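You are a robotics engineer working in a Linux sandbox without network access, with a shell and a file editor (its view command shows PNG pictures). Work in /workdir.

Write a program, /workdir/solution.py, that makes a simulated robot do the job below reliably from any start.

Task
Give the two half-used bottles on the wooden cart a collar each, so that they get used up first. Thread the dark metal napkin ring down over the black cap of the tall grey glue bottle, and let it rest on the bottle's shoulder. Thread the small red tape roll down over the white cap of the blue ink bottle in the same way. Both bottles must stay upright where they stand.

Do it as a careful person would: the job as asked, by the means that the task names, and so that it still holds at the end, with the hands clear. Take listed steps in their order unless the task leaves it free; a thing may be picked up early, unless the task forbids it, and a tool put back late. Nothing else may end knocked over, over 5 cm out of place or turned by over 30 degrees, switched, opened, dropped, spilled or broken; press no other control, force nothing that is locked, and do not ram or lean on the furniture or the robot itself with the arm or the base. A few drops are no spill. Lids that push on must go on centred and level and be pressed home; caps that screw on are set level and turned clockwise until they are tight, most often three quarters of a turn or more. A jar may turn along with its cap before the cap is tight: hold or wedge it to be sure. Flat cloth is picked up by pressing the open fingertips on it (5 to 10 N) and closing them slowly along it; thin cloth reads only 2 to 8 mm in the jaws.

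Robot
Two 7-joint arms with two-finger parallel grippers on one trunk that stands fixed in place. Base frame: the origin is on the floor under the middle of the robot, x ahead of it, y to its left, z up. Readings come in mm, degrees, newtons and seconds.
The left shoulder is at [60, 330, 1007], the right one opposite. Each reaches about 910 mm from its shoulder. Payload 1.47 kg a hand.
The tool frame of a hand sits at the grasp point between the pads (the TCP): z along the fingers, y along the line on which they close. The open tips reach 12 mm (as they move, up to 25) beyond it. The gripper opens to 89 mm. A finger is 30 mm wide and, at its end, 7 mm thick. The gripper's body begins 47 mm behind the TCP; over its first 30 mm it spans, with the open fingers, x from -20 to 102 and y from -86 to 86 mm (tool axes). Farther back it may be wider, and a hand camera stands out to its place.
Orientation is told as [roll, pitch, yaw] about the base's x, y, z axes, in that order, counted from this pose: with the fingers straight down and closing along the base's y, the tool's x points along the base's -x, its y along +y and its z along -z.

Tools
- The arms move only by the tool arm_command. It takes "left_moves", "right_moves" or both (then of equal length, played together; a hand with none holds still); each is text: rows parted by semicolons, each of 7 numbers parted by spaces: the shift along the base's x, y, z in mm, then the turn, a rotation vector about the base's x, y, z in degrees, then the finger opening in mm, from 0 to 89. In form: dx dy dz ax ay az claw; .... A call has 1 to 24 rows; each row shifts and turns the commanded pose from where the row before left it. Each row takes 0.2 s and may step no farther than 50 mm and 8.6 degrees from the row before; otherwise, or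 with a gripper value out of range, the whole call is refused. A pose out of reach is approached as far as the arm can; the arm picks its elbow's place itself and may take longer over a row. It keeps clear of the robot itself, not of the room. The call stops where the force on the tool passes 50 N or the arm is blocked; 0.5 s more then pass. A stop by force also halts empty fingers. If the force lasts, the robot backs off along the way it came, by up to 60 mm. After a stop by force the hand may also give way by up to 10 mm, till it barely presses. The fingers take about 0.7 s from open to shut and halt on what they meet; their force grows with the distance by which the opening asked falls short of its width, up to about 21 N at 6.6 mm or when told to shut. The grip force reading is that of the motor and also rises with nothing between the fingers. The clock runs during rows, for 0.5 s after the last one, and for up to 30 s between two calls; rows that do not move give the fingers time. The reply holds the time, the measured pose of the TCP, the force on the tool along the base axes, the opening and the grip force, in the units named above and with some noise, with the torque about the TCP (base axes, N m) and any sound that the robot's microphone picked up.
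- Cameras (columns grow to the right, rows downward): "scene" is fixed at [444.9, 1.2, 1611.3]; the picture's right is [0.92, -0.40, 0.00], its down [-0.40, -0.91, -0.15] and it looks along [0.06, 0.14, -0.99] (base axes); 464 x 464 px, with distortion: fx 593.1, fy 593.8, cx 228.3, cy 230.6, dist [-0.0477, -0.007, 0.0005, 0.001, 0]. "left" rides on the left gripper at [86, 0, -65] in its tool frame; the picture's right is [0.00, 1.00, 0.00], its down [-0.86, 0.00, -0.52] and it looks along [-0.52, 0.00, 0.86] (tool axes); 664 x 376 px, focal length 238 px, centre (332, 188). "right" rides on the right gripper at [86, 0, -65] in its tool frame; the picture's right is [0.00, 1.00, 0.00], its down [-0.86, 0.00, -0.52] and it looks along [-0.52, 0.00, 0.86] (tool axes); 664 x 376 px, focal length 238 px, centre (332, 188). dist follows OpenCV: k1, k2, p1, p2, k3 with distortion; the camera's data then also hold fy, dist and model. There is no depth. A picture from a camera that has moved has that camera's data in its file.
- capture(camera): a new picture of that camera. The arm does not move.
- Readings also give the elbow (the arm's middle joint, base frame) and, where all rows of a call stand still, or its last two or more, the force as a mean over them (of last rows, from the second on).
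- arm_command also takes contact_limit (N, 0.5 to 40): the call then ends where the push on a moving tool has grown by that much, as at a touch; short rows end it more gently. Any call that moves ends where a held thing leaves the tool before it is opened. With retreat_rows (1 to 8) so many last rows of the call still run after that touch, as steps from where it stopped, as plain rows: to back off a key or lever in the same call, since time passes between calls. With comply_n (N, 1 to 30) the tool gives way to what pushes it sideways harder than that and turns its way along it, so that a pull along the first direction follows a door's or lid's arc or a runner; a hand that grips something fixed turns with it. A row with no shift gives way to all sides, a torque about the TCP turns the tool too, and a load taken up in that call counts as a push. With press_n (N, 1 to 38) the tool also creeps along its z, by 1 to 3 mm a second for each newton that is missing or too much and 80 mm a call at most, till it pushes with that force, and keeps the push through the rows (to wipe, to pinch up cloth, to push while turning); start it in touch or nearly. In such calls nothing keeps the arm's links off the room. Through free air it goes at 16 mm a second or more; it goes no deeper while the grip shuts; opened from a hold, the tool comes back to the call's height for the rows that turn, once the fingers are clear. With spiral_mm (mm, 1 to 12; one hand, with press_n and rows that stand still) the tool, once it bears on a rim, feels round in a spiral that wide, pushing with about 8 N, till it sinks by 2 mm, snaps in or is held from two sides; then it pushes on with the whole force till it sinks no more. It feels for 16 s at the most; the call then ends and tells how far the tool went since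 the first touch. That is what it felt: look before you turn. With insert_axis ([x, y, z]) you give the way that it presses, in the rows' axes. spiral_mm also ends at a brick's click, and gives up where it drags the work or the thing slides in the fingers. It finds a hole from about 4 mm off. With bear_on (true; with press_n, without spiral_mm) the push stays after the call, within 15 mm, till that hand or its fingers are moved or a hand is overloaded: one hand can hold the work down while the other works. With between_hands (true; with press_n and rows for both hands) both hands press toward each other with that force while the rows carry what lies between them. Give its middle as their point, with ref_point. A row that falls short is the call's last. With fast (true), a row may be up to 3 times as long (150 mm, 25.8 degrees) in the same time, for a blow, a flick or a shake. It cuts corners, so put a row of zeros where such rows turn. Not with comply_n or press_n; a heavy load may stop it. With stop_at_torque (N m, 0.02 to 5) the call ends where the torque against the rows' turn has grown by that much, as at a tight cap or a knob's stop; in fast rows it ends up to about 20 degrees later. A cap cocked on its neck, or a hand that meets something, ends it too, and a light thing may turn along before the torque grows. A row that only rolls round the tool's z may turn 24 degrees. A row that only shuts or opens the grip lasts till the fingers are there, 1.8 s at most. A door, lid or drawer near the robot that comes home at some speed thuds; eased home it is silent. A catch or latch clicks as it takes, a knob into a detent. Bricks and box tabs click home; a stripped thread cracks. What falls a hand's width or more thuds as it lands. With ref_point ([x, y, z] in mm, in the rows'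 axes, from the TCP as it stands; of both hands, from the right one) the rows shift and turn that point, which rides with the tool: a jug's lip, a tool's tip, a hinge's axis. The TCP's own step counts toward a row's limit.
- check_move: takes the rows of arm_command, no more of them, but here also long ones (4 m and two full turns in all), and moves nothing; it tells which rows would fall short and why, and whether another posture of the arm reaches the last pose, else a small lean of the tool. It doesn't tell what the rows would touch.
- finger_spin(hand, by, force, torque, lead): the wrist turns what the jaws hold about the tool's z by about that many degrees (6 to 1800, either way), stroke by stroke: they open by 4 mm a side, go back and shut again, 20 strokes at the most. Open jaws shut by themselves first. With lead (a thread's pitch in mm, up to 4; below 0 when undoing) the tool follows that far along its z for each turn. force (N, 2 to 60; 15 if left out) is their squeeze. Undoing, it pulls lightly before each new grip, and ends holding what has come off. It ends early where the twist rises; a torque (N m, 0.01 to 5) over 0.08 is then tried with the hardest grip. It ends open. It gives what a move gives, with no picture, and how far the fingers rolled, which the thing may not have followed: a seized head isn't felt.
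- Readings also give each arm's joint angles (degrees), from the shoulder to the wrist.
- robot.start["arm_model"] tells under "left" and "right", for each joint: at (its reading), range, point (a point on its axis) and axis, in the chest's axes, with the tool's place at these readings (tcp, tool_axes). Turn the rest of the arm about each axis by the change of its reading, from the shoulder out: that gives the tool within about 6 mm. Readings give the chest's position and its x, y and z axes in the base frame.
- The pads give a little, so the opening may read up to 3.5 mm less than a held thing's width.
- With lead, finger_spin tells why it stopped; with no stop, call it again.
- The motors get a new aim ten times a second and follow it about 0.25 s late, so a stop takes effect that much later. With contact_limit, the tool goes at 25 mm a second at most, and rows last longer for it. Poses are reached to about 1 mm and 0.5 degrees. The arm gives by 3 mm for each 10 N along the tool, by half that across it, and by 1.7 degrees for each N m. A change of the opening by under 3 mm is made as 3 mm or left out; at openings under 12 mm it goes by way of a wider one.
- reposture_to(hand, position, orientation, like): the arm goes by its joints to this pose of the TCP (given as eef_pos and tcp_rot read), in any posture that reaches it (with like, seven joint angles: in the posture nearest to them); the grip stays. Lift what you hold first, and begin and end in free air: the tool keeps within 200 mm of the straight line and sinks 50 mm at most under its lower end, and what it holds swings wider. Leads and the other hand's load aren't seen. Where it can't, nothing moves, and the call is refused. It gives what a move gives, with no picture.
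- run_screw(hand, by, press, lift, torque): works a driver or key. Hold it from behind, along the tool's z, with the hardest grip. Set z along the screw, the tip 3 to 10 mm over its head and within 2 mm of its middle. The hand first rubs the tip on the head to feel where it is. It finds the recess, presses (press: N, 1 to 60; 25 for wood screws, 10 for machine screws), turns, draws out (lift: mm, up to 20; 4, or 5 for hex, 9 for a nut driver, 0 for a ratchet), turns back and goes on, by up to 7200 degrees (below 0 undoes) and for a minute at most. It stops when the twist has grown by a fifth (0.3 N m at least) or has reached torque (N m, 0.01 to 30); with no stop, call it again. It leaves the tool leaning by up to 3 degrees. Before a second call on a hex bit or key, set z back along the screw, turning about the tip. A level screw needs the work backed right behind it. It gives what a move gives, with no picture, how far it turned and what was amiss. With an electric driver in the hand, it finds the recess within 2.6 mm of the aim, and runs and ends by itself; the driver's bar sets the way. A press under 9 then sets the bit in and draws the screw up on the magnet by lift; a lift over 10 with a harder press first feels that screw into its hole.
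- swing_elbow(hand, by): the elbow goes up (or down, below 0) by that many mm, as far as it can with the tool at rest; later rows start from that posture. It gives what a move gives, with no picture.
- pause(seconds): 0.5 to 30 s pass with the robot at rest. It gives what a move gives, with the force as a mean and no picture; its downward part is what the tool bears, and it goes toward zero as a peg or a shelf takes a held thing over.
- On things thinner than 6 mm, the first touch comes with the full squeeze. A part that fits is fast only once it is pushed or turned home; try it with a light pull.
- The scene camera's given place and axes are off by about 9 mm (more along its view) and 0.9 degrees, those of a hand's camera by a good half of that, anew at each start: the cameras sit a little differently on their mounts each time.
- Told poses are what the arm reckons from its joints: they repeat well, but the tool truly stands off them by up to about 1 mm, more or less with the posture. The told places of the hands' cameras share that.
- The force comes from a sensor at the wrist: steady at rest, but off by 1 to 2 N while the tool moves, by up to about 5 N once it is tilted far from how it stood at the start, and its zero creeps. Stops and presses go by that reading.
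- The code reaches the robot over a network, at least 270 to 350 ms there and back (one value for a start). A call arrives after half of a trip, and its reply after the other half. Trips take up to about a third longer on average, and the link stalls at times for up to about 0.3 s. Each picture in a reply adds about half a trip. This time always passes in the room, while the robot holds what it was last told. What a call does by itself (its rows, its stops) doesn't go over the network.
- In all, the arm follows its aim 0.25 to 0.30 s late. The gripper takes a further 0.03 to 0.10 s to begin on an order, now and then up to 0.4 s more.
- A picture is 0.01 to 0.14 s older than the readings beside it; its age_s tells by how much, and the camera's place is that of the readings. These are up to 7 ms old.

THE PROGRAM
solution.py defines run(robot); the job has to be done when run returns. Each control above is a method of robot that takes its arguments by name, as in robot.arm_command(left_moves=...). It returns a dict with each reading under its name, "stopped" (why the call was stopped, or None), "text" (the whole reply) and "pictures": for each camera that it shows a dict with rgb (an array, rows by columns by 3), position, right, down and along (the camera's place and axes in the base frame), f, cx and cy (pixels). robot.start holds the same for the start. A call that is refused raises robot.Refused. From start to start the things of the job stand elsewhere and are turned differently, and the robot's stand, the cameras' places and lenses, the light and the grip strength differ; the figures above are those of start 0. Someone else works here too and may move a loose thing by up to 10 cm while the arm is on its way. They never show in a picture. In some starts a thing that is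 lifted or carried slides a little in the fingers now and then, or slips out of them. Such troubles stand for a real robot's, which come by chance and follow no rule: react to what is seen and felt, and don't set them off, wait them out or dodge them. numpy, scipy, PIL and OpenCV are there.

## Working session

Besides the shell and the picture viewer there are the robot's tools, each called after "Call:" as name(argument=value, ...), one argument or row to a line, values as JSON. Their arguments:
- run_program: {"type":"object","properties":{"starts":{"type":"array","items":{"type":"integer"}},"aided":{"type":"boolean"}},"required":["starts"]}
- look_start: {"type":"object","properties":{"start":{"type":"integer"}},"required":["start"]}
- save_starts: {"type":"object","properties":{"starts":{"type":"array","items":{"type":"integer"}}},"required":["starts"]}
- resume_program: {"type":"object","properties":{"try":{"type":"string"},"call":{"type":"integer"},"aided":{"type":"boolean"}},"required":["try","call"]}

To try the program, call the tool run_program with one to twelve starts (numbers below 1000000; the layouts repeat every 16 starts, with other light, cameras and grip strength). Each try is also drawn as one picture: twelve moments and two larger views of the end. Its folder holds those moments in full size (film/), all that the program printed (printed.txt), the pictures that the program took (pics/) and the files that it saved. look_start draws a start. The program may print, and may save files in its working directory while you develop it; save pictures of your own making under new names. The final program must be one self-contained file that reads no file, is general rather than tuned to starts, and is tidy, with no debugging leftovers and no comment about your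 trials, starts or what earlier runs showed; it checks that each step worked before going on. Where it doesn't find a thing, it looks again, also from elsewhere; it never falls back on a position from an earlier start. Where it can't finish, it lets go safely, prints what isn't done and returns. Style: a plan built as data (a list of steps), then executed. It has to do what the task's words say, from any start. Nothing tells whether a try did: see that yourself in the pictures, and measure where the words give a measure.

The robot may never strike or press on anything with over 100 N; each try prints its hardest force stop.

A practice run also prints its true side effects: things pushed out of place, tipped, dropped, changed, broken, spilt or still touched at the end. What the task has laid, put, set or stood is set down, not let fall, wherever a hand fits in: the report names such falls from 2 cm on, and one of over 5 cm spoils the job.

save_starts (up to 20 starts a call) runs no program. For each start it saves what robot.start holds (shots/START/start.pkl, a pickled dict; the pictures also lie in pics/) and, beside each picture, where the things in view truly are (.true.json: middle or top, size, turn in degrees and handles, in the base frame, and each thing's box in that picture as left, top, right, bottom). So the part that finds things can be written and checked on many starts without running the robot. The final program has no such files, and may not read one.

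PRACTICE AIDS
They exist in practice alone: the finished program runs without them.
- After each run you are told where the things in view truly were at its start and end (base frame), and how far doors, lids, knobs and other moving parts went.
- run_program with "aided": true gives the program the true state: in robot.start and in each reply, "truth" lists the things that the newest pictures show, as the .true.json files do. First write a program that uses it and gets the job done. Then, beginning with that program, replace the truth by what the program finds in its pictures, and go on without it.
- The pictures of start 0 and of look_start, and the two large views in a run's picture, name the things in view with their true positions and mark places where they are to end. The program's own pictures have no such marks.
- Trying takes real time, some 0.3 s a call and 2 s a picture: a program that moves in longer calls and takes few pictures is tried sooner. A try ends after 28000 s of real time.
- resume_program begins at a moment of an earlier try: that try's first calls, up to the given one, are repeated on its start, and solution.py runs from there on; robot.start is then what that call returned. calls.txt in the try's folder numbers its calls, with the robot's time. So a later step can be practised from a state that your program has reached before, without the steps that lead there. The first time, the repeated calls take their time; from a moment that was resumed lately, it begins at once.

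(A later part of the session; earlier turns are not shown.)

View /workdir/runs/033_start7006/film.png

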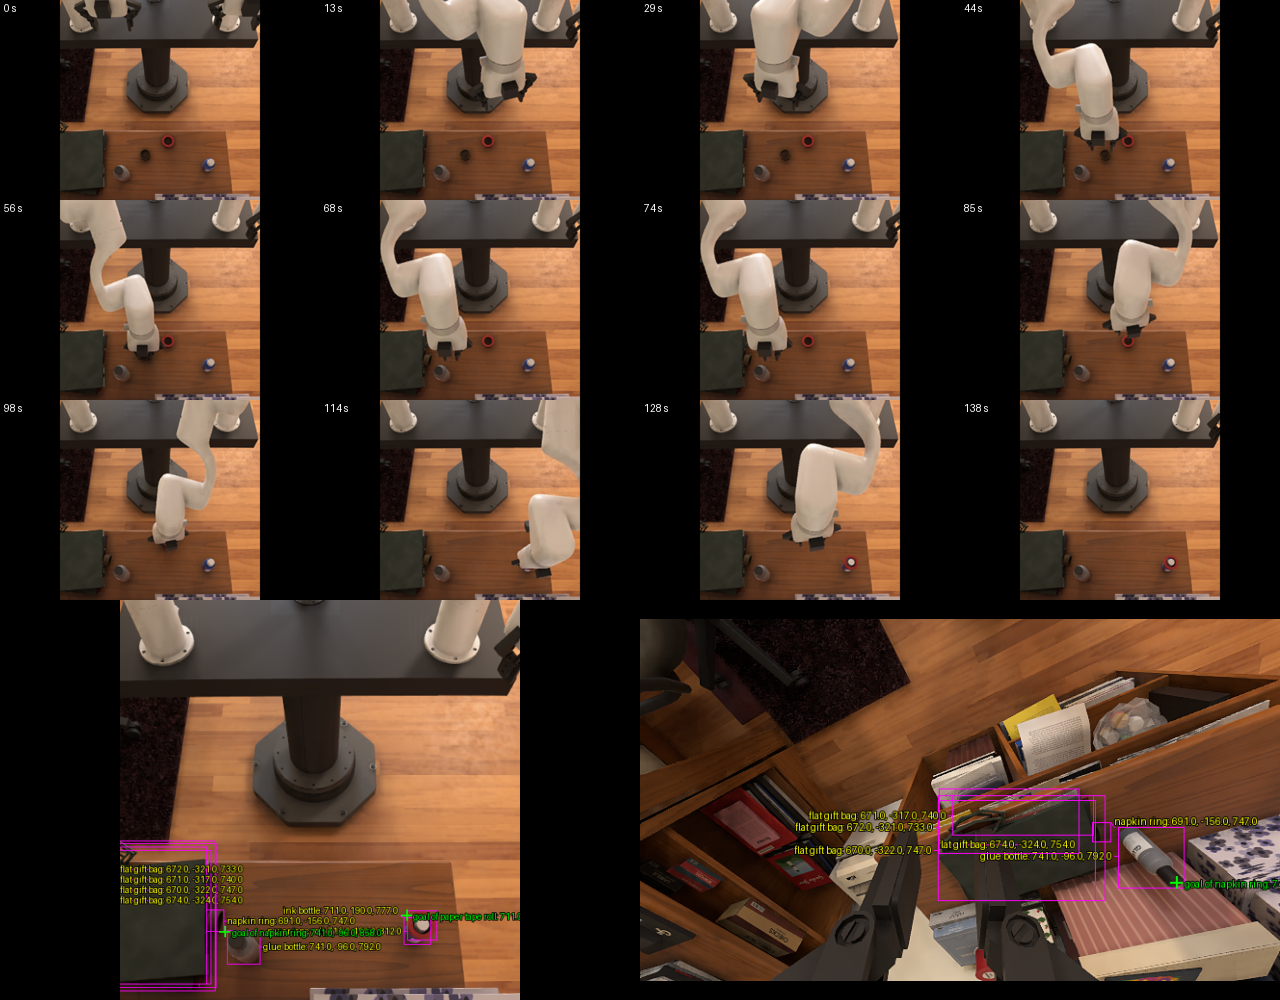

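```bash
cd /workdir && ls src src_v4 && cat build.sh && wc -l src/* && cat runs/033_start7006/calls.txt | cut -c1-220 && ls runs/033_start7006/pics
```

```text
src:
dev_drop.py
dev_edge.py
dev_grips.py
dev_hook.py
dev_hook2.py
dev_tail.py
eng0.py
p1_base.py
p2_see.py
p3_find.py
p4_arm.py
p5_plan.py
p6_job.py
vision.py

src_v4:
dev_drop.py
dev_edge.py
dev_grips.py
dev_hook.py
dev_hook2.py
dev_tail.py
eng0.py
p1_base.py
p2_see.py
p3_find.py
p4_arm.py
p5_plan.py
p6_job.py
vision.py
#!/bin/sh
cd /workdir
cat src/p1_base.py src/p2_see.py src/p3_find.py src/p4_arm.py src/p5_plan.py src/p6_job.py > solution.py
[ "$1" = final ] || cat src/dev_tail.py >> solution.py
python -m py_compile solution.py && wc -l solution.py
   17 src/dev_drop.py
   29 src/dev_edge.py
   16 src/dev_grips.py
   22 src/dev_hook.py
   40 src/dev_hook2.py
   61 src/dev_tail.py
   21 src/eng0.py
  187 src/p1_base.py
  302 src/p2_see.py
  103 src/p3_find.py
  121 src/p4_arm.py
  316 src/p5_plan.py
  455 src/p6_job.py
  131 src/vision.py
 1821 total
1 2.3 s reposture_to
2 4.8 s reposture_to
3 7.3 s arm_command
4 10.1 s arm_command
5 10.4 s capture
6 12.6 s arm_command
7 12.9 s capture
8 16.7 s arm_command
9 17.0 s capture
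10 21.9 s arm_command
11 23.6 s arm_command
12 26.2 s arm_command
13 26.5 s capture
14 28.7 s arm_command
15 29.0 s capture
16 32.8 s arm_command
17 33.1 s capture
18 37.8 s arm_command
19 38.0 s check_move
20 40.1 s arm_command
21 43.7 s arm_command
22 44.0 s capture
23 49.5 s arm_command
24 49.8 s capture
25 53.4 s arm_command
26 53.7 s capture
27 56.0 s arm_command
28 56.3 s capture
29 58.7 s arm_command
30 59.0 s capture
31 59.7 s check_move
32 62.2 s arm_command
33 63.8 s arm_command
34 65.1 s arm_command
35 65.4 s capture
36 66.5 s capture
37 67.7 s capture
38 68.9 s capture
39 70.2 s capture
40 71.4 s capture
41 72.6 s capture
42 73.9 s capture
43 79.1 s arm_command
44 79.4 s check_move
45 81.5 s arm_command
46 84.7 s arm_command
47 85.0 s capture
48 91.2 s arm_command
49 91.4 s capture
50 95.1 s arm_command
51 95.4 s capture
52 98.4 s arm_command
53 98.7 s capture
54 101.0 s arm_command
55 101.2 s capture
56 102.3 s check_move
57 106.4 s arm_command
58 106.7 s capture
59 109.1 s arm_command
60 109.4 s capture
61 113.9 s arm_command
62 115.8 s arm_command
63 118.6 s arm_command
64 118.9 s capture
65 121.1 s arm_command
66 121.4 s capture
67 122.3 s check_move
68 124.3 s arm_command
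69 124.6 s capture
70 125.8 s capture
71 127.0 s capture
72 128.2 s capture
73 129.4 s capture
74 130.5 s capture
75 131.8 s capture
76 133.0 s capture
77 134.1 s capture
78 138.1 s arm_command
000_left.json
000_left.png
000_right.json
000_right.png
000_scene.json
000_scene.png
006_right.json
006_right.png
009_right.json
009_right.png
011_right.json
011_right.png
016_left.json
016_left.png
019_left.json
019_left.png
021_left.json
021_left.png
028_right.json
028_right.png
031_right.json
031_right.png
033_right.json
033_right.png
036_right.json
036_right.png
038_right.json
038_right.png
044_right.json
044_right.png
045_right.json
045_right.png
046_right.json
046_right.png
048_right.json
048_right.png
049_right.json
049_right.png
050_right.json
050_right.png
051_right.json
051_right.png
052_right.json
052_right.png
060_left.json
060_left.png
063_left.json
063_left.png
065_left.json
065_left.png
068_left.json
068_left.png
070_left.json
070_left.png
074_left.json
074_left.png
076_left.json
076_left.png
081_left.json
081_left.png
084_left.json
084_left.png
087_left.json
087_left.png
088_left.json
088_left.png
089_left.json
089_left.png
090_left.json
090_left.png
092_left.json
092_left.png
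093_left.json
093_left.png
094_left.json
094_left.png
095_left.json
095_left.png
096_left.json
096_left.png
```

```bash
cd /workdir && cat src/p6_job.py
```

```text
# ---------------------------------------------------------------- the steps

LIGHT_TOUCH, TOUCH, FIRM_TOUCH = 2.5, 5.0, 14.0      # N
# Where to aim in turn, toward the camera and across, while the ring keeps catching on the cap.
NUDGES = ((0, 0), (1.6, 0), (-1.6, 0), (0, 1.4), (0, -1.4), (3.2, 0), (-3.2, 0))


class Job:
    """The state of the work and the steps that carry it on. A step that fails raises Setback."""

    def __init__(self, robot):
        self.both = {hand: Arm(robot, hand) for hand in ("left", "right")}
        self.arms = []                     # those whose camera has looked over the cart
        self.arm = self.both["left"]       # the arm at work; the other one rests
        self.overviews = []
        self.scene = None
        self.ring = self.hold = None       # the ring in the hand, and its frame in the tool frame
        self.option = None                 # how the hand is to stand at the bottle
        self.lost = set()                  # things that a look from all sides did not show

    # -- moving and looking

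    def travel(self, goal):
        self.arm.move(*(self.scene.route(self.arm, goal) if self.scene else [goal]), step=22 if self.ring else 40)

    def carry(self, goal):
        self.arm.move(*self.scene.low_route(self.arm, self.ring, self.hold, goal), step=22)

    def lower(self, goal, step):
        """Bring the hand down near things, stopping at a touch."""
        try:
            self.arm.move(goal, step=step, touch=TOUCH)
        except Setback:
            self.scene.failures.append((self.arm, goal))
            raise

    def rest(self):
        """Take the hand clear of the cart, if need be without turning it, and put the arm in its usual posture."""
        arm = self.arm
        with suppress(Setback):
            if arm.from_rest() > 20:
                self.travel(arm.rest)
        with suppress(Setback):
            if arm.from_rest() > 20:
                arm.move(arm.pose.at_least(TRAVEL_HEIGHT), replace(arm.pose, at=arm.rest.at))
        if arm.from_rest() > 150:
            raise Setback(f"the {arm.hand} hand did not get clear of the cart")
        if arm.cramped or np.abs(arm.joints - arm.rest_joints).max() > 30:
            arm.reset_posture()

    def use(self, arm):
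        if arm is not self.arm:
            self.rest()
            self.arm = arm

    def take_in(self, view):
        """Bring the hold and the places up to date. Gives the things that the view shows."""
        in_hand = []
        if self.ring:
            hold, support = measure_hold(view, self.ring, self.hold)
            if support > 0.4:
                self.hold = hold
            in_hand = [(self.ring, view.tool @ self.hold)]
        return [thing for thing in THINGS if thing is not self.ring and self.scene.track(view, thing, in_hand)]

    def check_grip(self):
        if self.ring and not self.grips(self.ring):
            raise Setback(f"the {self.ring.name} is no longer in the fingers")

    def look(self):
        self.check_grip()
        return self.take_in(self.arm.view())

    def lookouts(self):
        """Poses from which the arm at work sees the cart from different sides."""
        arm, cart = self.arm, self.scene.cart
        for y, yaw in ((60, 10), (-90, 0), (0, 80), (170, 20), (-130, 60), (100, 130), (0, 180), (60, 270)):
            at = np.array([np.interp(arm.side * y, cart.YS, cart.back) - 140, arm.side * y, 940])
            pose = Pose(at, arm.unwound(arm.side * yaw, at))
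            if self.scene.room(pose, arm.opening) > 10 and arm.strain(pose) < 1 and self.reaches(pose):
                yield pose

    def look_around(self, satisfied):
        """Look from here, then from place after place, with the other hand too, till satisfied(things seen)."""
        if satisfied(self.look()):
            return
        for arm in sorted(self.arms, key=lambda arm: arm is not self.arm)[:1 if self.ring else 2]:
            self.use(arm)
            for pose in self.lookouts():
                self.travel(pose)
                if satisfied(self.look()):
                    return

    def grips(self, ring):
        return -4.5 < self.arm.gap - 2 * ring.radius < 3

    def reaches(self, pose):
        """Whether there is a free way to the pose that the robot says the arm can go."""
        try:
            return self.arm.reaches(*self.scene.route(self.arm, pose.at_least(TRAVEL_HEIGHT + 10)), pose)
        except Setback:
            return False

    def reachable(self, options):
        """The first of the options that the arm reaches."""
        for option in options[:6]:
            if self.reaches(option.pose):
                return option
            self.scene.failures.append((self.arm, option.pose))
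        raise Setback(f"the {self.arm.hand} hand has no pose with enough room there")

    def checked(self, pose, option, opening, ignore):
        """The pose that takes the option's place after a new look; it has to be nearly as that was."""
        room = self.scene.room(pose, opening, ignore)
        if np.linalg.norm(pose.at - option.pose.at) > 15 or room < min(option.room - 4, FAIR_ROOM):
            raise Setback("things no longer stand as they did")
        return pose

    def renewed(self, option, ring, hold, foot, ignore=()):
        return self.checked(pose_for(hold, foot, option.pose.yaw), option, approach_opening(ring), (ring, *ignore))

    def require(self, *things):
        for thing in things:
            if thing not in self.scene.places and thing is not self.ring:
                raise Setback(f"the {thing.name} is not in sight")

    def require_way(self, ways, ring, verb):
        """If there is no way to handle the ring where it seems to be, have it looked for anew."""
        if not ways:
            del self.scene.places[ring]
            raise Setback(f"no hand can {verb} the {ring.name} where it was seen")
        return ways

    # -- handling a ring

    def pick_up(self, ring, transfer):
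        self.use(transfer.arm)
        arm, known = self.arm, list(self.scene.places)
        option = self.reachable(transfer.takes)
        pose = option.pose
        arm.set_fingers(approach_opening(ring))
        self.travel(pose.at_least(TRAVEL_HEIGHT))
        for height in (35, 0, None):
            self.look()
            self.require(*known)
            pose = self.renewed(option, ring, transfer.hold, self.scene.places[ring].at)
            if height is not None:
                self.lower(pose.shifted(height * UP), 12 if height else 4)
        foot = self.scene.places[ring].at
        if np.linalg.norm((pose.at - arm.tool.at)[:2]) > 4:
            raise Setback(f"the {ring.name} does not lie between the fingers")
        arm.set_fingers(2 * ring.radius - 8)
        if not self.grips(ring):
            raise Setback(f"the fingers closed to {arm.gap:.0f} mm, which is not the {ring.name}'s width")
        del self.scene.places[ring]
        self.scene.fallen.discard(ring)
        self.ring, self.hold = ring, Frame(arm.tool.into(foot) * [1, 0, 1], transfer.hold.axes)
        self.look()
        arm.move(arm.pose.shifted(CARRY_ROOM * UP), step=7)

    def begin_stroke(self, ring, strokes, height):
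        """Bring the shut fingers this far over the start of the best stroke that its arm can make. Gives its way."""
        self.use(strokes[0].arm)
        arm, scene, known, middle = self.arm, self.scene, list(self.scene.places), self.scene.middle(ring)
        start = self.reachable(list(dict.fromkeys(stroke.start for stroke in strokes if stroke.arm is arm)))
        arm.set_fingers(0)
        self.travel(start.pose.at_least(TRAVEL_HEIGHT))
        for level, step in ((40, 12), (height, 5)):
            self.look()
            self.require(*known)
            pose = self.checked(start.pose.shifted((scene.middle(ring) - middle) * [1, 1, 0]), start, 0, (ring,))
            self.lower(pose.shifted(level * UP), step)
        del scene.places[ring]
        scene.fallen.add(ring)
        return next(stroke.way for stroke in strokes if stroke.start is start)

    def end_stroke(self):
        self.arm.move(self.arm.pose.shifted(15 * UP), step=4)
        self.arm.move(self.arm.pose.at_least(TRAVEL_HEIGHT), step=20)

    def topple(self, ring, pushes):
        way = self.begin_stroke(ring, pushes, 0)
        self.lower(self.arm.pose.shifted(way), 4)
        self.end_stroke()

    def drag(self, ring, drags):
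        """Draw the hooked ring along in short pulls: it rears up in each, so the hook lifts to let it settle."""
        way = self.begin_stroke(ring, drags, 6)
        if not self.creep(self.arm.pose, (12, 1)):
            raise Setback(f"the fingertips did not meet the {ring.name}")
        seated, overshoot = self.arm.pose, 5 * unit(way)
        pulls = [pose.shifted(by) for pose in seated.way_to(seated.shifted(way), 10.1, 7)
                 for by in (overshoot, overshoot + 7 * UP, 7 * UP, 0 * UP)]
        self.arm.move(*pulls, step=4, touch=FIRM_TOUCH)
        self.end_stroke()

    def foot(self):
        """Where the held ring's foot is."""
        return self.arm.tool.out(self.hold.at)

    def creep(self, pose, *stretches):
        """Go down from pose by (distance, step) stretches. Tells whether something was touched."""
        way = [pose]
        for distance, step in stretches:
            way += way[-1].way_to(way[-1].shifted(-distance * UP), step, 7)
        touched = not self.arm.follow(way, LIGHT_TOUCH)
        self.check_grip()
        return touched

    def release(self):
        ring, self.ring = self.ring, None
        self.scene.places[ring] = Frame(self.foot())
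        self.arm.set_fingers(approach_opening(ring))
        self.arm.move(self.arm.pose.shifted(45 * UP), step=8, touch=TOUCH)

    def ways_to_put(self, foot, *ignore):
        """The options for having the held ring's foot at this place, best first."""
        return turning_from(self.arm.pose, self.scene.options(self.arm, self.ring, self.hold, foot, ignore))

    def set_down(self, spot=None):
        """Put the held ring on the cart, at the given spot or at a free one."""
        ring = self.ring
        self.look()
        spots = [spot] if spot is not None else self.scene.free_spots(ring, 8)
        options = [option for spot in spots for option in self.ways_to_put(spot)[:2]]
        option = self.reachable(best_first(options))
        spot = option.pose.frame.out(self.hold.at)
        self.carry(option.pose.shifted(25 * UP))
        self.look()
        if distance(self.scene.gaps(spot[None])) < ring.radius + 5:
            raise Setback("the spot for the ring is taken")
        pose = self.renewed(option, ring, self.hold, spot).shifted(6 * UP)
        self.lower(pose, 8)
        if not self.creep(pose, (14, 1.5)):
            raise Setback(f"the {ring.name} did not touch the cart")
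        self.release()
        self.look()

    def transfers_to_bottle(self, ring, source):
        bottle = BOTTLE_FOR[ring]
        return self.scene.transfers(self.arms, ring, source, self.scene.seat(bottle), (bottle,))

    def over_cap(self, bottle, height, nudge=(0, 0)):
        """The pose that has the held ring centred at this height over the cap."""
        pose = self.renewed(self.option, self.ring, self.hold, self.scene.seat(bottle), (bottle,))
        sideways = turn(pose.yaw * UP) @ [-nudge[0], nudge[1], 0]
        return pose.shifted(sideways + (bottle.height - bottle.seat + height) * UP)

    def look_at(self, bottle):
        known = list(self.scene.places)
        seen = self.look()
        self.require(*known)
        return bottle in seen

    # -- the steps of the plan

    def get_ready(self):
        for arm in self.both.values():
            arm.reset_posture()

    def survey(self, hand):
        """Find the things, then map the cart from what they leave uncovered."""
        self.use(self.both[hand])
        views = self.arm.overview()
        self.scene = self.scene or Scene(Cart(views))
        self.arms = [arm for arm in self.both.values() if arm.mount]
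        for view in views:
            self.take_in(view)
        for view, (thing, frame) in product(views, self.scene.others()):
            view.cover(frame.out(thing.corners))
        self.overviews += views
        self.scene.cart = Cart(self.overviews)

    def find_things(self, ring, bottle):
        def missing():
            wanted = set(THINGS) - self.lost | {ring, bottle}
            return wanted - set(self.scene.places) - {self.ring}

        if not self.scene:
            raise Impasse("the cart has not been made out")
        self.use(self.arm if self.arm in self.arms else self.arms[0])
        if missing():
            self.look_around(lambda seen: not missing())
        self.lost |= missing()
        for thing in missing() & {ring, bottle}:
            raise (Setback if self.ring else Impasse)(f"the {thing.name} is not seen from any side")

    def collared(self, ring, bottle):
        places = self.scene.places
        return ring in places and bottle in places and np.linalg.norm(places[ring].at - self.scene.seat(bottle)) < 8

    def lay_flat(self, ring, bottle):
        """Tip the ring over if it stands on its edge."""
        if self.scene.is_on_edge(ring):
            self.empty_hand()
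            self.topple(ring, self.require_way(self.scene.pushes(self.arms, ring), ring, "tip"))
            self.find_things(ring, bottle)
            if self.scene.is_on_edge(ring):
                raise Setback(f"the {ring.name} still stands on its edge")

    def drag_clear(self, ring, bottle):
        """Where the ring lies too near to other things for a grip, hook it and draw it out."""
        scene = self.scene
        for _ in range(3):
            if self.ring or scene.room_to_take(self.arms, ring, scene.places[ring].at) >= SCANT_ROOM:
                return
            drags = scene.drags(self.arms, ring)
            if not drags:
                return
            self.drag(ring, drags)
            self.find_things(ring, bottle)
            self.lay_flat(ring, bottle)

    def bring_within_reach(self, ring, bottle):
        """Where no hand can both take the ring and thread it with fair room, first move it to a better spot."""
        scene = self.scene
        if self.ring:
            puts = self.ways_to_put(scene.seat(bottle), bottle) if self.ring is ring else []
            if puts and not swings_out(self.arm.pose, puts[0].pose):
                return
            self.set_down()
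            self.require(ring, bottle)
        source = scene.places[ring].at
        room = max((direct.room for direct in self.transfers_to_bottle(ring, source)[:1]), default=-np.inf)
        if room >= FAIR_ROOM:
            return
        relays = [(there.merit + onward.merit, there, spot) for spot in scene.free_spots(ring, 8)
                  for there in scene.transfers(self.arms, ring, source, spot)[:1]
                  for onward in self.transfers_to_bottle(ring, spot)[:1]
                  if min(there.room, onward.room) > room + 3]
        if relays:
            _, there, spot = max(relays, key=lambda relay: relay[0])
            self.pick_up(ring, there)
            self.set_down(spot)

    def take_ring(self, ring, bottle):
        if not self.ring:
            self.require(ring, bottle)
            transfers = self.transfers_to_bottle(ring, self.scene.places[ring].at)
            self.pick_up(ring, self.require_way(transfers, ring, "take")[0])

    def carry_to_bottle(self, ring, bottle):
        self.look()
        self.require(bottle)
        self.option = self.reachable(self.ways_to_put(self.scene.seat(bottle), bottle))
        self.carry(self.over_cap(bottle, 24))
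        if not self.look_at(bottle):
            del self.scene.places[bottle]
            raise Setback(f"the {bottle.name} is not seen under the ring")

    def thread_ring(self, ring, bottle):
        for nudge in NUDGES:
            for _ in range(3):
                self.lower(self.over_cap(bottle, 9, nudge), 6)
                self.look_at(bottle)
                if np.linalg.norm((self.over_cap(bottle, 9, nudge).at - self.arm.tool.at)[:2]) < 1.5:
                    break
            depth = bottle.height - bottle.seat
            touched = self.creep(self.over_cap(bottle, 4, nudge), (9, 1.5), (depth - 9, 3), (10, 1.5))
            above_seat = self.foot()[2] - self.scene.seat(bottle)[2]
            if touched and above_seat < 6:
                return
            if not touched:
                self.look()
                raise Setback(f"the {ring.name} met no shoulder")
            self.arm.move(self.arm.pose.shifted((depth + 5 - above_seat) * UP), step=4)
        raise Setback(f"the {ring.name} keeps catching on the cap")

    def let_go(self, ring, bottle):
        self.release()

    def check_collars(self, ring, bottle):
        """See this collar on its bottle, and any earlier one too."""
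        unseen = {ring, bottle}.union(*(pair for pair in BOTTLE_FOR.items() if self.collared(*pair)))

        def all_seen(seen):
            unseen.difference_update(seen)
            return not unseen

        self.look_around(all_seen)
        if not self.collared(ring, bottle):
            raise Setback(f"the {ring.name} is not seen on the {bottle.name}")

    def empty_hand(self):
        if self.ring:
            self.set_down()

    # -- between the steps

    def recover(self):
        """After a setback: make sure of what the hand holds, and lift it clear."""
        arm = self.arm
        if self.ring:
            arm.set_fingers(arm.opening)
            if not self.grips(self.ring):
                print(f"the {self.ring.name} has slipped out of the fingers")
                self.scene.fallen.add(self.ring)
                self.ring = None
        elif arm.gap > arm.opening + 2:
            arm.set_fingers(min(arm.gap + 14, OPEN))
        with suppress(Setback):
            arm.move(arm.pose.at_least(TRAVEL_HEIGHT), step=15)
        if arm.cramped and not self.ring:
            self.rest()


# ---------------------------------------------------------------- the plan

@dataclass(frozen=True)
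class Stage:
    """Steps that reach one aim. One that returns True ends the stage; after a setback they begin again."""
    aim: str
    steps: tuple
    things: tuple = ()
    attempts: int = 3


COLLAR_STEPS = (Job.find_things, Job.collared, Job.lay_flat, Job.drag_clear, Job.bring_within_reach, Job.take_ring,
                Job.carry_to_bottle, Job.thread_ring, Job.let_go, Job.check_collars)
COLLARS = [Stage(f"thread the {ring.name} onto the {bottle.name}", COLLAR_STEPS, (ring, bottle), 8)
           for ring, bottle in BOTTLE_FOR.items()]
PLAN = [Stage("bring the arms to rest", (Job.get_ready,)),
        Stage("look over the cart from the right", (Job.survey,), ("right",)),
        Stage("look over the cart from the left", (Job.survey,), ("left",)),
        *COLLARS,
        *COLLARS,      # the second round only acts on a collar that is not on its bottle
        Stage("set down what is still held", (Job.empty_hand,)),
        Stage("take the hands clear", (Job.rest,))]


def carry_out(stage, job):
    """Tells whether the stage reached its aim."""
    for _ in range(stage.attempts):
        try:
            for step in stage.steps:
                if step(job, *stage.things):
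                    break
            return True
        except Exception as trouble:
            print(f"{stage.aim}: {type(trouble).__name__}: {trouble}")
            with suppress(Exception):
                job.recover()
            if isinstance(trouble, Impasse):
                break
    return False


def run(robot):
    job = Job(robot)
    reached = {stage.aim: carry_out(stage, job) for stage in PLAN}
    for aim in reached:
        if not reached[aim]:
            print(f"NOT DONE: {aim}")
```

```bash
cd /workdir && cat src/p5_plan.py
```

```text
# ---------------------------------------------------------------- choosing poses

TRAVEL_HEIGHT = 900.0      # the hand and a held ring pass over the bottles here
TIP_HEIGHT = 2.2           # of the lowest corner of the pads over a gripped ring's foot
# The hand's lean, and how far the pads stay back from the ring's middle.
GRIPS = ((0, 0), (8, 0), (15, 0), (22, 0), (30, 0), (-12, 0), (0, 7), (15, 11), (22, 11), (30, 7), (-25, 7))
# The hand's lean and cant for hooking a corner of the shut fingertips into a ring's hole.
HOOKS = [(lean, side * cant) for lean, cant in ((28, 22), (20, 36), (20, 46), (-20, 46), (-48, 20)) for side in (1, -1)]
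AMPLE_ROOM, CARRY_ROOM, FAIR_ROOM, SCANT_ROOM = 22.0, 14.0, 7.0, 4.0
WRIST_RADIUS = 85.0
PUSH_LENGTH = 24.0         # tips a ring that stands on its edge well past its balance
TURN_PRICE = 0.04          # mm of room that a degree of turning with a ring has to gain


def approach_opening(ring):
    return 2 * ring.radius + 14


def planned_hold(ring, lean, back):
    """The ring's frame in the tool frame when a hand takes it from above, by its outside."""
    side = -1 if lean < 0 else 1
    axes = Pose(np.zeros(3), 0, lean).frame.axes
    corner = np.array([-side * (15 - 0.3 * abs(lean) + back), 0, TIP_HEIGHT])
    return Frame(corner - axes @ [side * 15, 0, fingertip(2 * ring.radius)], axes).inverse()


def pose_for(hold, foot, yaw):
    """The tool's pose that has a ring, held that way, level with its foot at this place."""
    lean = np.degrees(np.arctan2(-hold.axes[0, 2], -hold.axes[2, 2]))
    return Pose(foot - Pose(foot, yaw, lean).frame.axes @ hold.at, yaw, lean)


def poses_for(arm, hold, foot):
    return [pose_for(hold, foot, arm.unwound(yaw, foot)) for yaw in range(0, 360, 10)]


@lru_cache(None)
def hook_point(ring, lean, cant):
    """The point of the tool that lies at the middle of a ring's top when the shut fingertips are seated in its hole."""
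    frame = Pose(np.zeros(3), 0, lean, cant).frame
    tips = frame.out(grid(np.arange(-15, 16), np.arange(-7, 8), fingertip(0) - np.arange(25)))
    for level in tips[:, 2].min() + np.arange(ring.height, 1, -0.5):
        middle, radius = cv2.minEnclosingCircle(np.float32(tips[tips[:, 2] < level, :2]))
        if radius < ring.bore:
            return frame.into(np.array([*middle, level]))


def gaps_to(thing, frame, points):
    """For each of the upright columns that the thing fills: how far the points lie beside it and above it."""
    radius, height = np.hypot(*(points[:, :2] - frame.at[:2]).T), points[:, 2] - frame.at[2]
    columns = [(thing.radius, thing.profile[-2][1] - 3), thing.profile[-1]] if thing.seat else [thing.profile[-1]]
    if abs(frame.axes[2, 2]) < 0.5:
        columns = [(np.hypot(thing.radius, thing.height), thing.radius)]
    return [(radius - r, height - top) for r, top in columns]


def distance(gaps):
    return min((np.maximum(beside, above).min() for beside, above in gaps), default=np.inf)


@dataclass(frozen=True)
class Option:
    """A pose of the tool, the room that it leaves around the hand, and its merit."""
    pose: Pose
    room: float
    merit: float


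@dataclass(frozen=True)
class Transfer:
    """An arm and a hold with the options for taking a ring, and the least room on the best one's way."""
    arm: Arm
    hold: Frame
    takes: list
    room: float

    @property
    def merit(self):
        return self.takes[0].merit


@dataclass(frozen=True)
class Stroke:
    """An arm with the option at which its shut fingers begin to move a ring, and their way from there."""
    arm: Arm
    start: Option
    way: np.ndarray
    merit: float


def best_first(choices):
    return sorted(choices, key=lambda choice: -choice.merit)


def swings_out(start, goal):
    """Whether the turn between two poses is so wide that the hand has to draw back to the cart's edge for it."""
    return abs(goal.yaw - start.yaw) + 3 * max(goal.lean, 0) > 245


def turning_from(start, options):
    """The options as they rank for a hand that comes with a ring from this pose."""
    def price(goal):
        return TURN_PRICE * abs(goal.yaw - start.yaw) + 40 * swings_out(start, goal)

    return best_first(replace(option, merit=option.merit - price(option.pose)) for option in options)


class Scene:
    """What is known of the cart and of where the things stand."""

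    def __init__(self, cart):
        self.cart, self.places = cart, {}
        self.failures = []     # (arm, pose) where the arm fell short or met something
        self.fallen = set()    # rings that have slipped or been shoved, and so may stand on edge

    def others(self, *things):
        return [(thing, frame) for thing, frame in self.places.items() if thing not in things]

    def seat(self, bottle):
        return self.places[bottle].at + bottle.seat * UP

    def is_collar(self, ring):
        return ring in self.places and self.places[ring].at[2] > CART_TOP + 40

    def middle(self, ring):
        return self.places[ring].out(ring.height / 2 * UP)

    def is_on_edge(self, ring):
        return ring in self.places and abs(self.places[ring].axes[2, 2]) < 0.5

    def revisit(self, view, thing, others):
        """A sighting of a thing where it was last seen, or None if that is not known."""
        known = self.places.get(thing)
        if self.is_collar(thing):
            return sight_ring(view, thing, Frame(known.at), ON_SHOULDER, others)
        if self.is_on_edge(thing):
            return sight_ring(view, thing, known, ON_EDGE, others)
        return known and sight(view, thing, known.at, others)

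    def track(self, view, thing, in_hand):
        """Bring a thing's place up to date from a view. Tells whether the view shows it."""
        others = self.others(thing) + in_hand
        there = self.revisit(view, thing, others)
        found = there if there and there.confirms else None
        if not found and BOTTLE_FOR.get(thing) in self.places:
            collar = sight_ring(view, thing, Frame(self.seat(BOTTLE_FOR[thing])), ON_SHOULDER, others)
            found = collar if collar.confirms and collar.share > 0.5 else None
        if not found or thing in self.fallen and found.support < 0.9:
            searches = (search, search_on_edge) if thing in self.fallen else (search,)
            rivals = filter(None, (find(view, thing, self.cart, others) for find in searches))
            rivals = [rival for rival in rivals if not there or there.refutes or rival.score > 0.5]
            found = max(filter(None, [found, *rivals]), key=lambda sighting: sighting.support, default=None)
        if found and found.share > 0.5:
            self.places[thing] = found.frame
        elif not found and there and there.refutes:
            del self.places[thing]
        return bool(found)

    def gaps(self, points, ignore=()):
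        return [gaps for other in self.others(*ignore) for gaps in gaps_to(*other, points)]

    def room(self, pose, opening, ignore=()):
        """How far the hand stays from everything. The boxes would bear a light touch, so they count as farther."""
        points = pose.frame.out(hand_points(opening))
        to_cart = distance(self.cart.gaps(points))
        return min(max(to_cart, 0.5 * (to_cart + 4)), distance(self.gaps(points, ignore)))

    def setbacks(self, arm, pose):
        return sum(other is arm and failed.is_like(pose) for other, failed in self.failures)

    def admits(self, arm, pose):
        """Whether the pose is in reach, also from above, with the wrist clear, and does not keep failing."""
        return (arm.strain(pose) < 1 and arm.strain(pose.at_least(TRAVEL_HEIGHT + 20)) < 1
                and distance(self.gaps(arm.wrist(pose)[None])) > WRIST_RADIUS and self.setbacks(arm, pose) < 3)

    def rate(self, arm, pose, opening, ignore):
        """The pose as an option, or None if it will not do."""
        room = self.room(pose, opening, ignore)
        if room <= 0 or not self.admits(arm, pose):
            return None
        strain = max(arm.strain(pose), arm.strain(pose.at_least(TRAVEL_HEIGHT + 20)))
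        effort = 4 * strain ** 2 + 0.14 * np.hypot(pose.lean, pose.cant) + 0.012 * abs(pose.yaw)
        return Option(pose, room, min(room, AMPLE_ROOM) - effort - 12 * self.setbacks(arm, pose))

    def options(self, arm, ring, hold, foot, ignore=()):
        """The ways to have the ring's foot at this place."""
        rated = (self.rate(arm, pose, approach_opening(ring), (ring, *ignore)) for pose in poses_for(arm, hold, foot))
        return list(filter(None, rated))

    def room_to_take(self, arms, ring, foot):
        """The most room that a grip on the ring leaves at this place; below 0 if each would hit something."""
        holds = [planned_hold(ring, lean, back) for lean, back in GRIPS if not back]
        return max((self.room(pose, approach_opening(ring), (ring,)) for arm, hold in product(arms, holds)
                    for pose in poses_for(arm, hold, foot) if self.admits(arm, pose)), default=-50)

    def transfers(self, arms, ring, source, target, ignore=()):
        """The ways to take the ring at source and bring it level to target, best first."""
        transfers = []
        for arm, (lean, back) in product(arms, GRIPS):
            hold = planned_hold(ring, lean, back)
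            takes = self.options(arm, ring, hold, source)
            puts = takes and self.options(arm, ring, hold, target, ignore)
            if not puts:
                continue
            for k, take in enumerate(takes):
                put = turning_from(take.pose, puts)[0]
                merit = min(take.merit, put.merit) + 0.3 * max(take.merit, put.merit) - 1.5 * back
                takes[k] = replace(take, merit=merit)
            takes = best_first(takes)
            put = turning_from(takes[0].pose, puts)[0]
            room = 0 if swings_out(takes[0].pose, put.pose) else min(takes[0].room - back, put.room)
            transfers.append(Transfer(arm, hold, takes, room))
        return best_first(transfers)

    def pushes(self, arms, ring):
        """The ways to tip a ring off its edge by pushing its top along its axis with shut fingers, best first."""
        middle, axis, pushes = self.middle(ring), self.places[ring].axes[:, 2], []
        for direction in (axis, -axis):
            landing = middle + (ring.height / 2 + ring.radius) * direction
            space = self.space_at(ring, landing[None])[0] - ring.radius
            heading = np.degrees(np.arctan2(direction[1], direction[0]))
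            ramp = direction + 0.45 * UP      # the pushed side rises as the ring tips
            for arm, quarter, lean, cant in product(arms, (0, 90, 180, 270), (0, 15, 30), (0, 15, -15, 30, -30)):
                pose = Pose(np.zeros(3), arm.unwound(heading + quarter, middle), lean, cant)
                tips = pose.frame.out(grid([-15.5, 15.5], [-7.5, 7.5], [fingertip(0)]))
                leading = tips[np.argsort(tips @ direction)[2:]]
                lead = leading[leading[:, 2] < leading[:, 2].min() + 5].mean(0)
                lead += direction * np.max((leading - lead) @ direction)
                contact = pose.shifted(middle + (ring.radius - 8) * UP - ring.height / 2 * direction - lead)
                start, end = (self.rate(arm, contact.shifted(k * ramp), 0, (ring,)) for k in (-7, PUSH_LENGTH))
                overhang = max(-pose.frame.axes[:, 2] @ direction, 0)      # would pin the ring down
                if start and end and space > -5 and overhang < 0.3:
                    merit = min(start.merit, end.merit) + 0.3 * min(space, 50) - 20 * overhang
                    pushes.append(Stroke(arm, start, end.pose.at - start.pose.at, merit))
        return best_first(pushes)

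    def drags(self, arms, ring):
        """The ways to hook a lying ring and draw it straight to where a grip has more room, best first."""
        foot, hooks, drags = self.places[ring].at, [], []
        room = self.room_to_take(arms, ring, foot)
        for arm, (lean, cant), yaw in product(arms, HOOKS, range(0, 360, 10)):
            pose = Pose(foot + ring.height * UP, arm.unwound(yaw, foot), lean, cant)
            start = self.rate(arm, pose.shifted(-pose.frame.axes @ hook_point(ring, lean, cant)), 0, (ring,))
            if start and start.room > room:
                hooks.append(Stroke(arm, start, np.zeros(3), start.merit))
        least_space = min(self.space_at(ring, foot[None])[0] - 1, ring.radius + 2)
        for direction in spokes(np.radians(np.arange(0, 360, 18))):
            going = best_first(hooks)[:24]
            for length in range(10, 101, 10):
                way = length * direction
                ends = [self.rate(hook.arm, hook.start.pose.shifted(way), 0, (ring,)) for hook in going]
                going = [replace(hook, way=way, merit=min(hook.merit, end.merit))
                         for hook, end in zip(going, ends) if end and end.room > room]
                if not going or self.space_at(ring, foot + way[None])[0] < least_space:
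                    break
                if length % 20 == 0:
                    gain = min(self.room_to_take(arms, ring, foot + way), CARRY_ROOM) - room
                    drags += [replace(hook, merit=hook.merit + gain - 0.03 * length) for hook in going if gain > 2]
        return best_first(drags)

    def space_at(self, ring, spots):
        """How far each spot lies from the boxes, the bags, the other things and the cart's edge."""
        cart = self.cart
        to_cart = [cart.read(cart.to_boxes, spots), cart.read(cart.to_bags, spots), spots[:, 0] - cart.front]
        to_things = [np.hypot(*(spots - frame.at).T[:2]) - thing.radius for thing, frame in self.others(ring)]
        return np.minimum.reduce(to_cart + to_things)

    def free_spots(self, ring, count):
        """Places on the bare wood, well apart, with the most room for a ring and a hand."""
        cells = self.cart.cells[np.abs(self.cart.cells[:, 1]) < 130]
        space = self.space_at(ring, cells)
        merit = np.minimum(space, 75) - 0.15 * np.abs(cells[:, 1]) - 0.03 * cells[:, 0]
        free, spots = space > ring.radius + 15, []
        while len(spots) < count and free.any():
            spots.append(cells[free][merit[free].argmax()])
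            free &= np.linalg.norm(cells - spots[-1], axis=1) > 35
        return spots

    def room_along(self, arm, poses):
        return min(distance(self.cart.gaps(pose.frame.out(hand_points(arm.opening)))) for pose in poses)

    def route(self, arm, goal):
        """Poses that lead to the goal at travel height.

        Where the hand needs room or reach to turn, it rises or draws back, if it can no farther than the cart goes.
        """
        high = arm.pose.at_least(TRAVEL_HEIGHT), goal.at_least(TRAVEL_HEIGHT)
        front = self.cart.front + 70
        room, stretch = min(self.room_along(arm, high) - 3, 20), max(0.9, *map(arm.stretch, high)) + 0.1
        detours = grid(np.arange(max(pose.at[0] for pose in high), 360, -20), [0, 30, 60])
        for limit, rise in sorted(detours, key=lambda d: d[1] - 0.2 * d[0] + 5 * max(front - d[0], 0)):
            way = [high[0], *(pose.shifted([min(limit - pose.at[0], 0), 0, rise]) for pose in high), high[1]]
            poses = way_through(way, 20, 10)
            if max(map(arm.stretch, poses)) <= stretch and self.room_along(arm, poses) >= room:
                return [*way, goal]
        raise Setback(f"no free way for the {arm.hand} hand was found")

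    def low_route(self, arm, ring, hold, goal):
        """The route, no higher than the hand and its ring need to clear everything: a slip then does least harm."""
        route = self.route(arm, goal)
        line = [route[0], *way_through(route[:-1], 16, 6)]
        shape, floors = np.vstack([hand_points(arm.opening), hold.out(ring.corners)]), []
        for pose in line:
            points = pose.frame.out(shape)
            gaps = self.gaps(points) + self.cart.gaps(points)[1:]
            spare = min([points[:, 2].min() - CART_TOP] + [above[beside < CARRY_ROOM].min(initial=np.inf)
                                                           for beside, above in gaps])
            floors.append(pose.at[2] - max(spare - CARRY_ROOM, 0))
        floors = ndimage.maximum_filter1d(floors, 3)
        heights = np.minimum(np.maximum.accumulate(np.maximum(floors, arm.pose.at[2])),
                             np.maximum.accumulate(np.maximum(floors, goal.at[2])[::-1])[::-1])
        low = [pose.shifted((height - pose.at[2]) * UP) for pose, height in zip(line, heights)]
        room = min(self.room_along(arm, [arm.pose, goal]) - 3, CARRY_ROOM)
        return [*low, goal] if self.room_along(arm, low) >= room else route
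```

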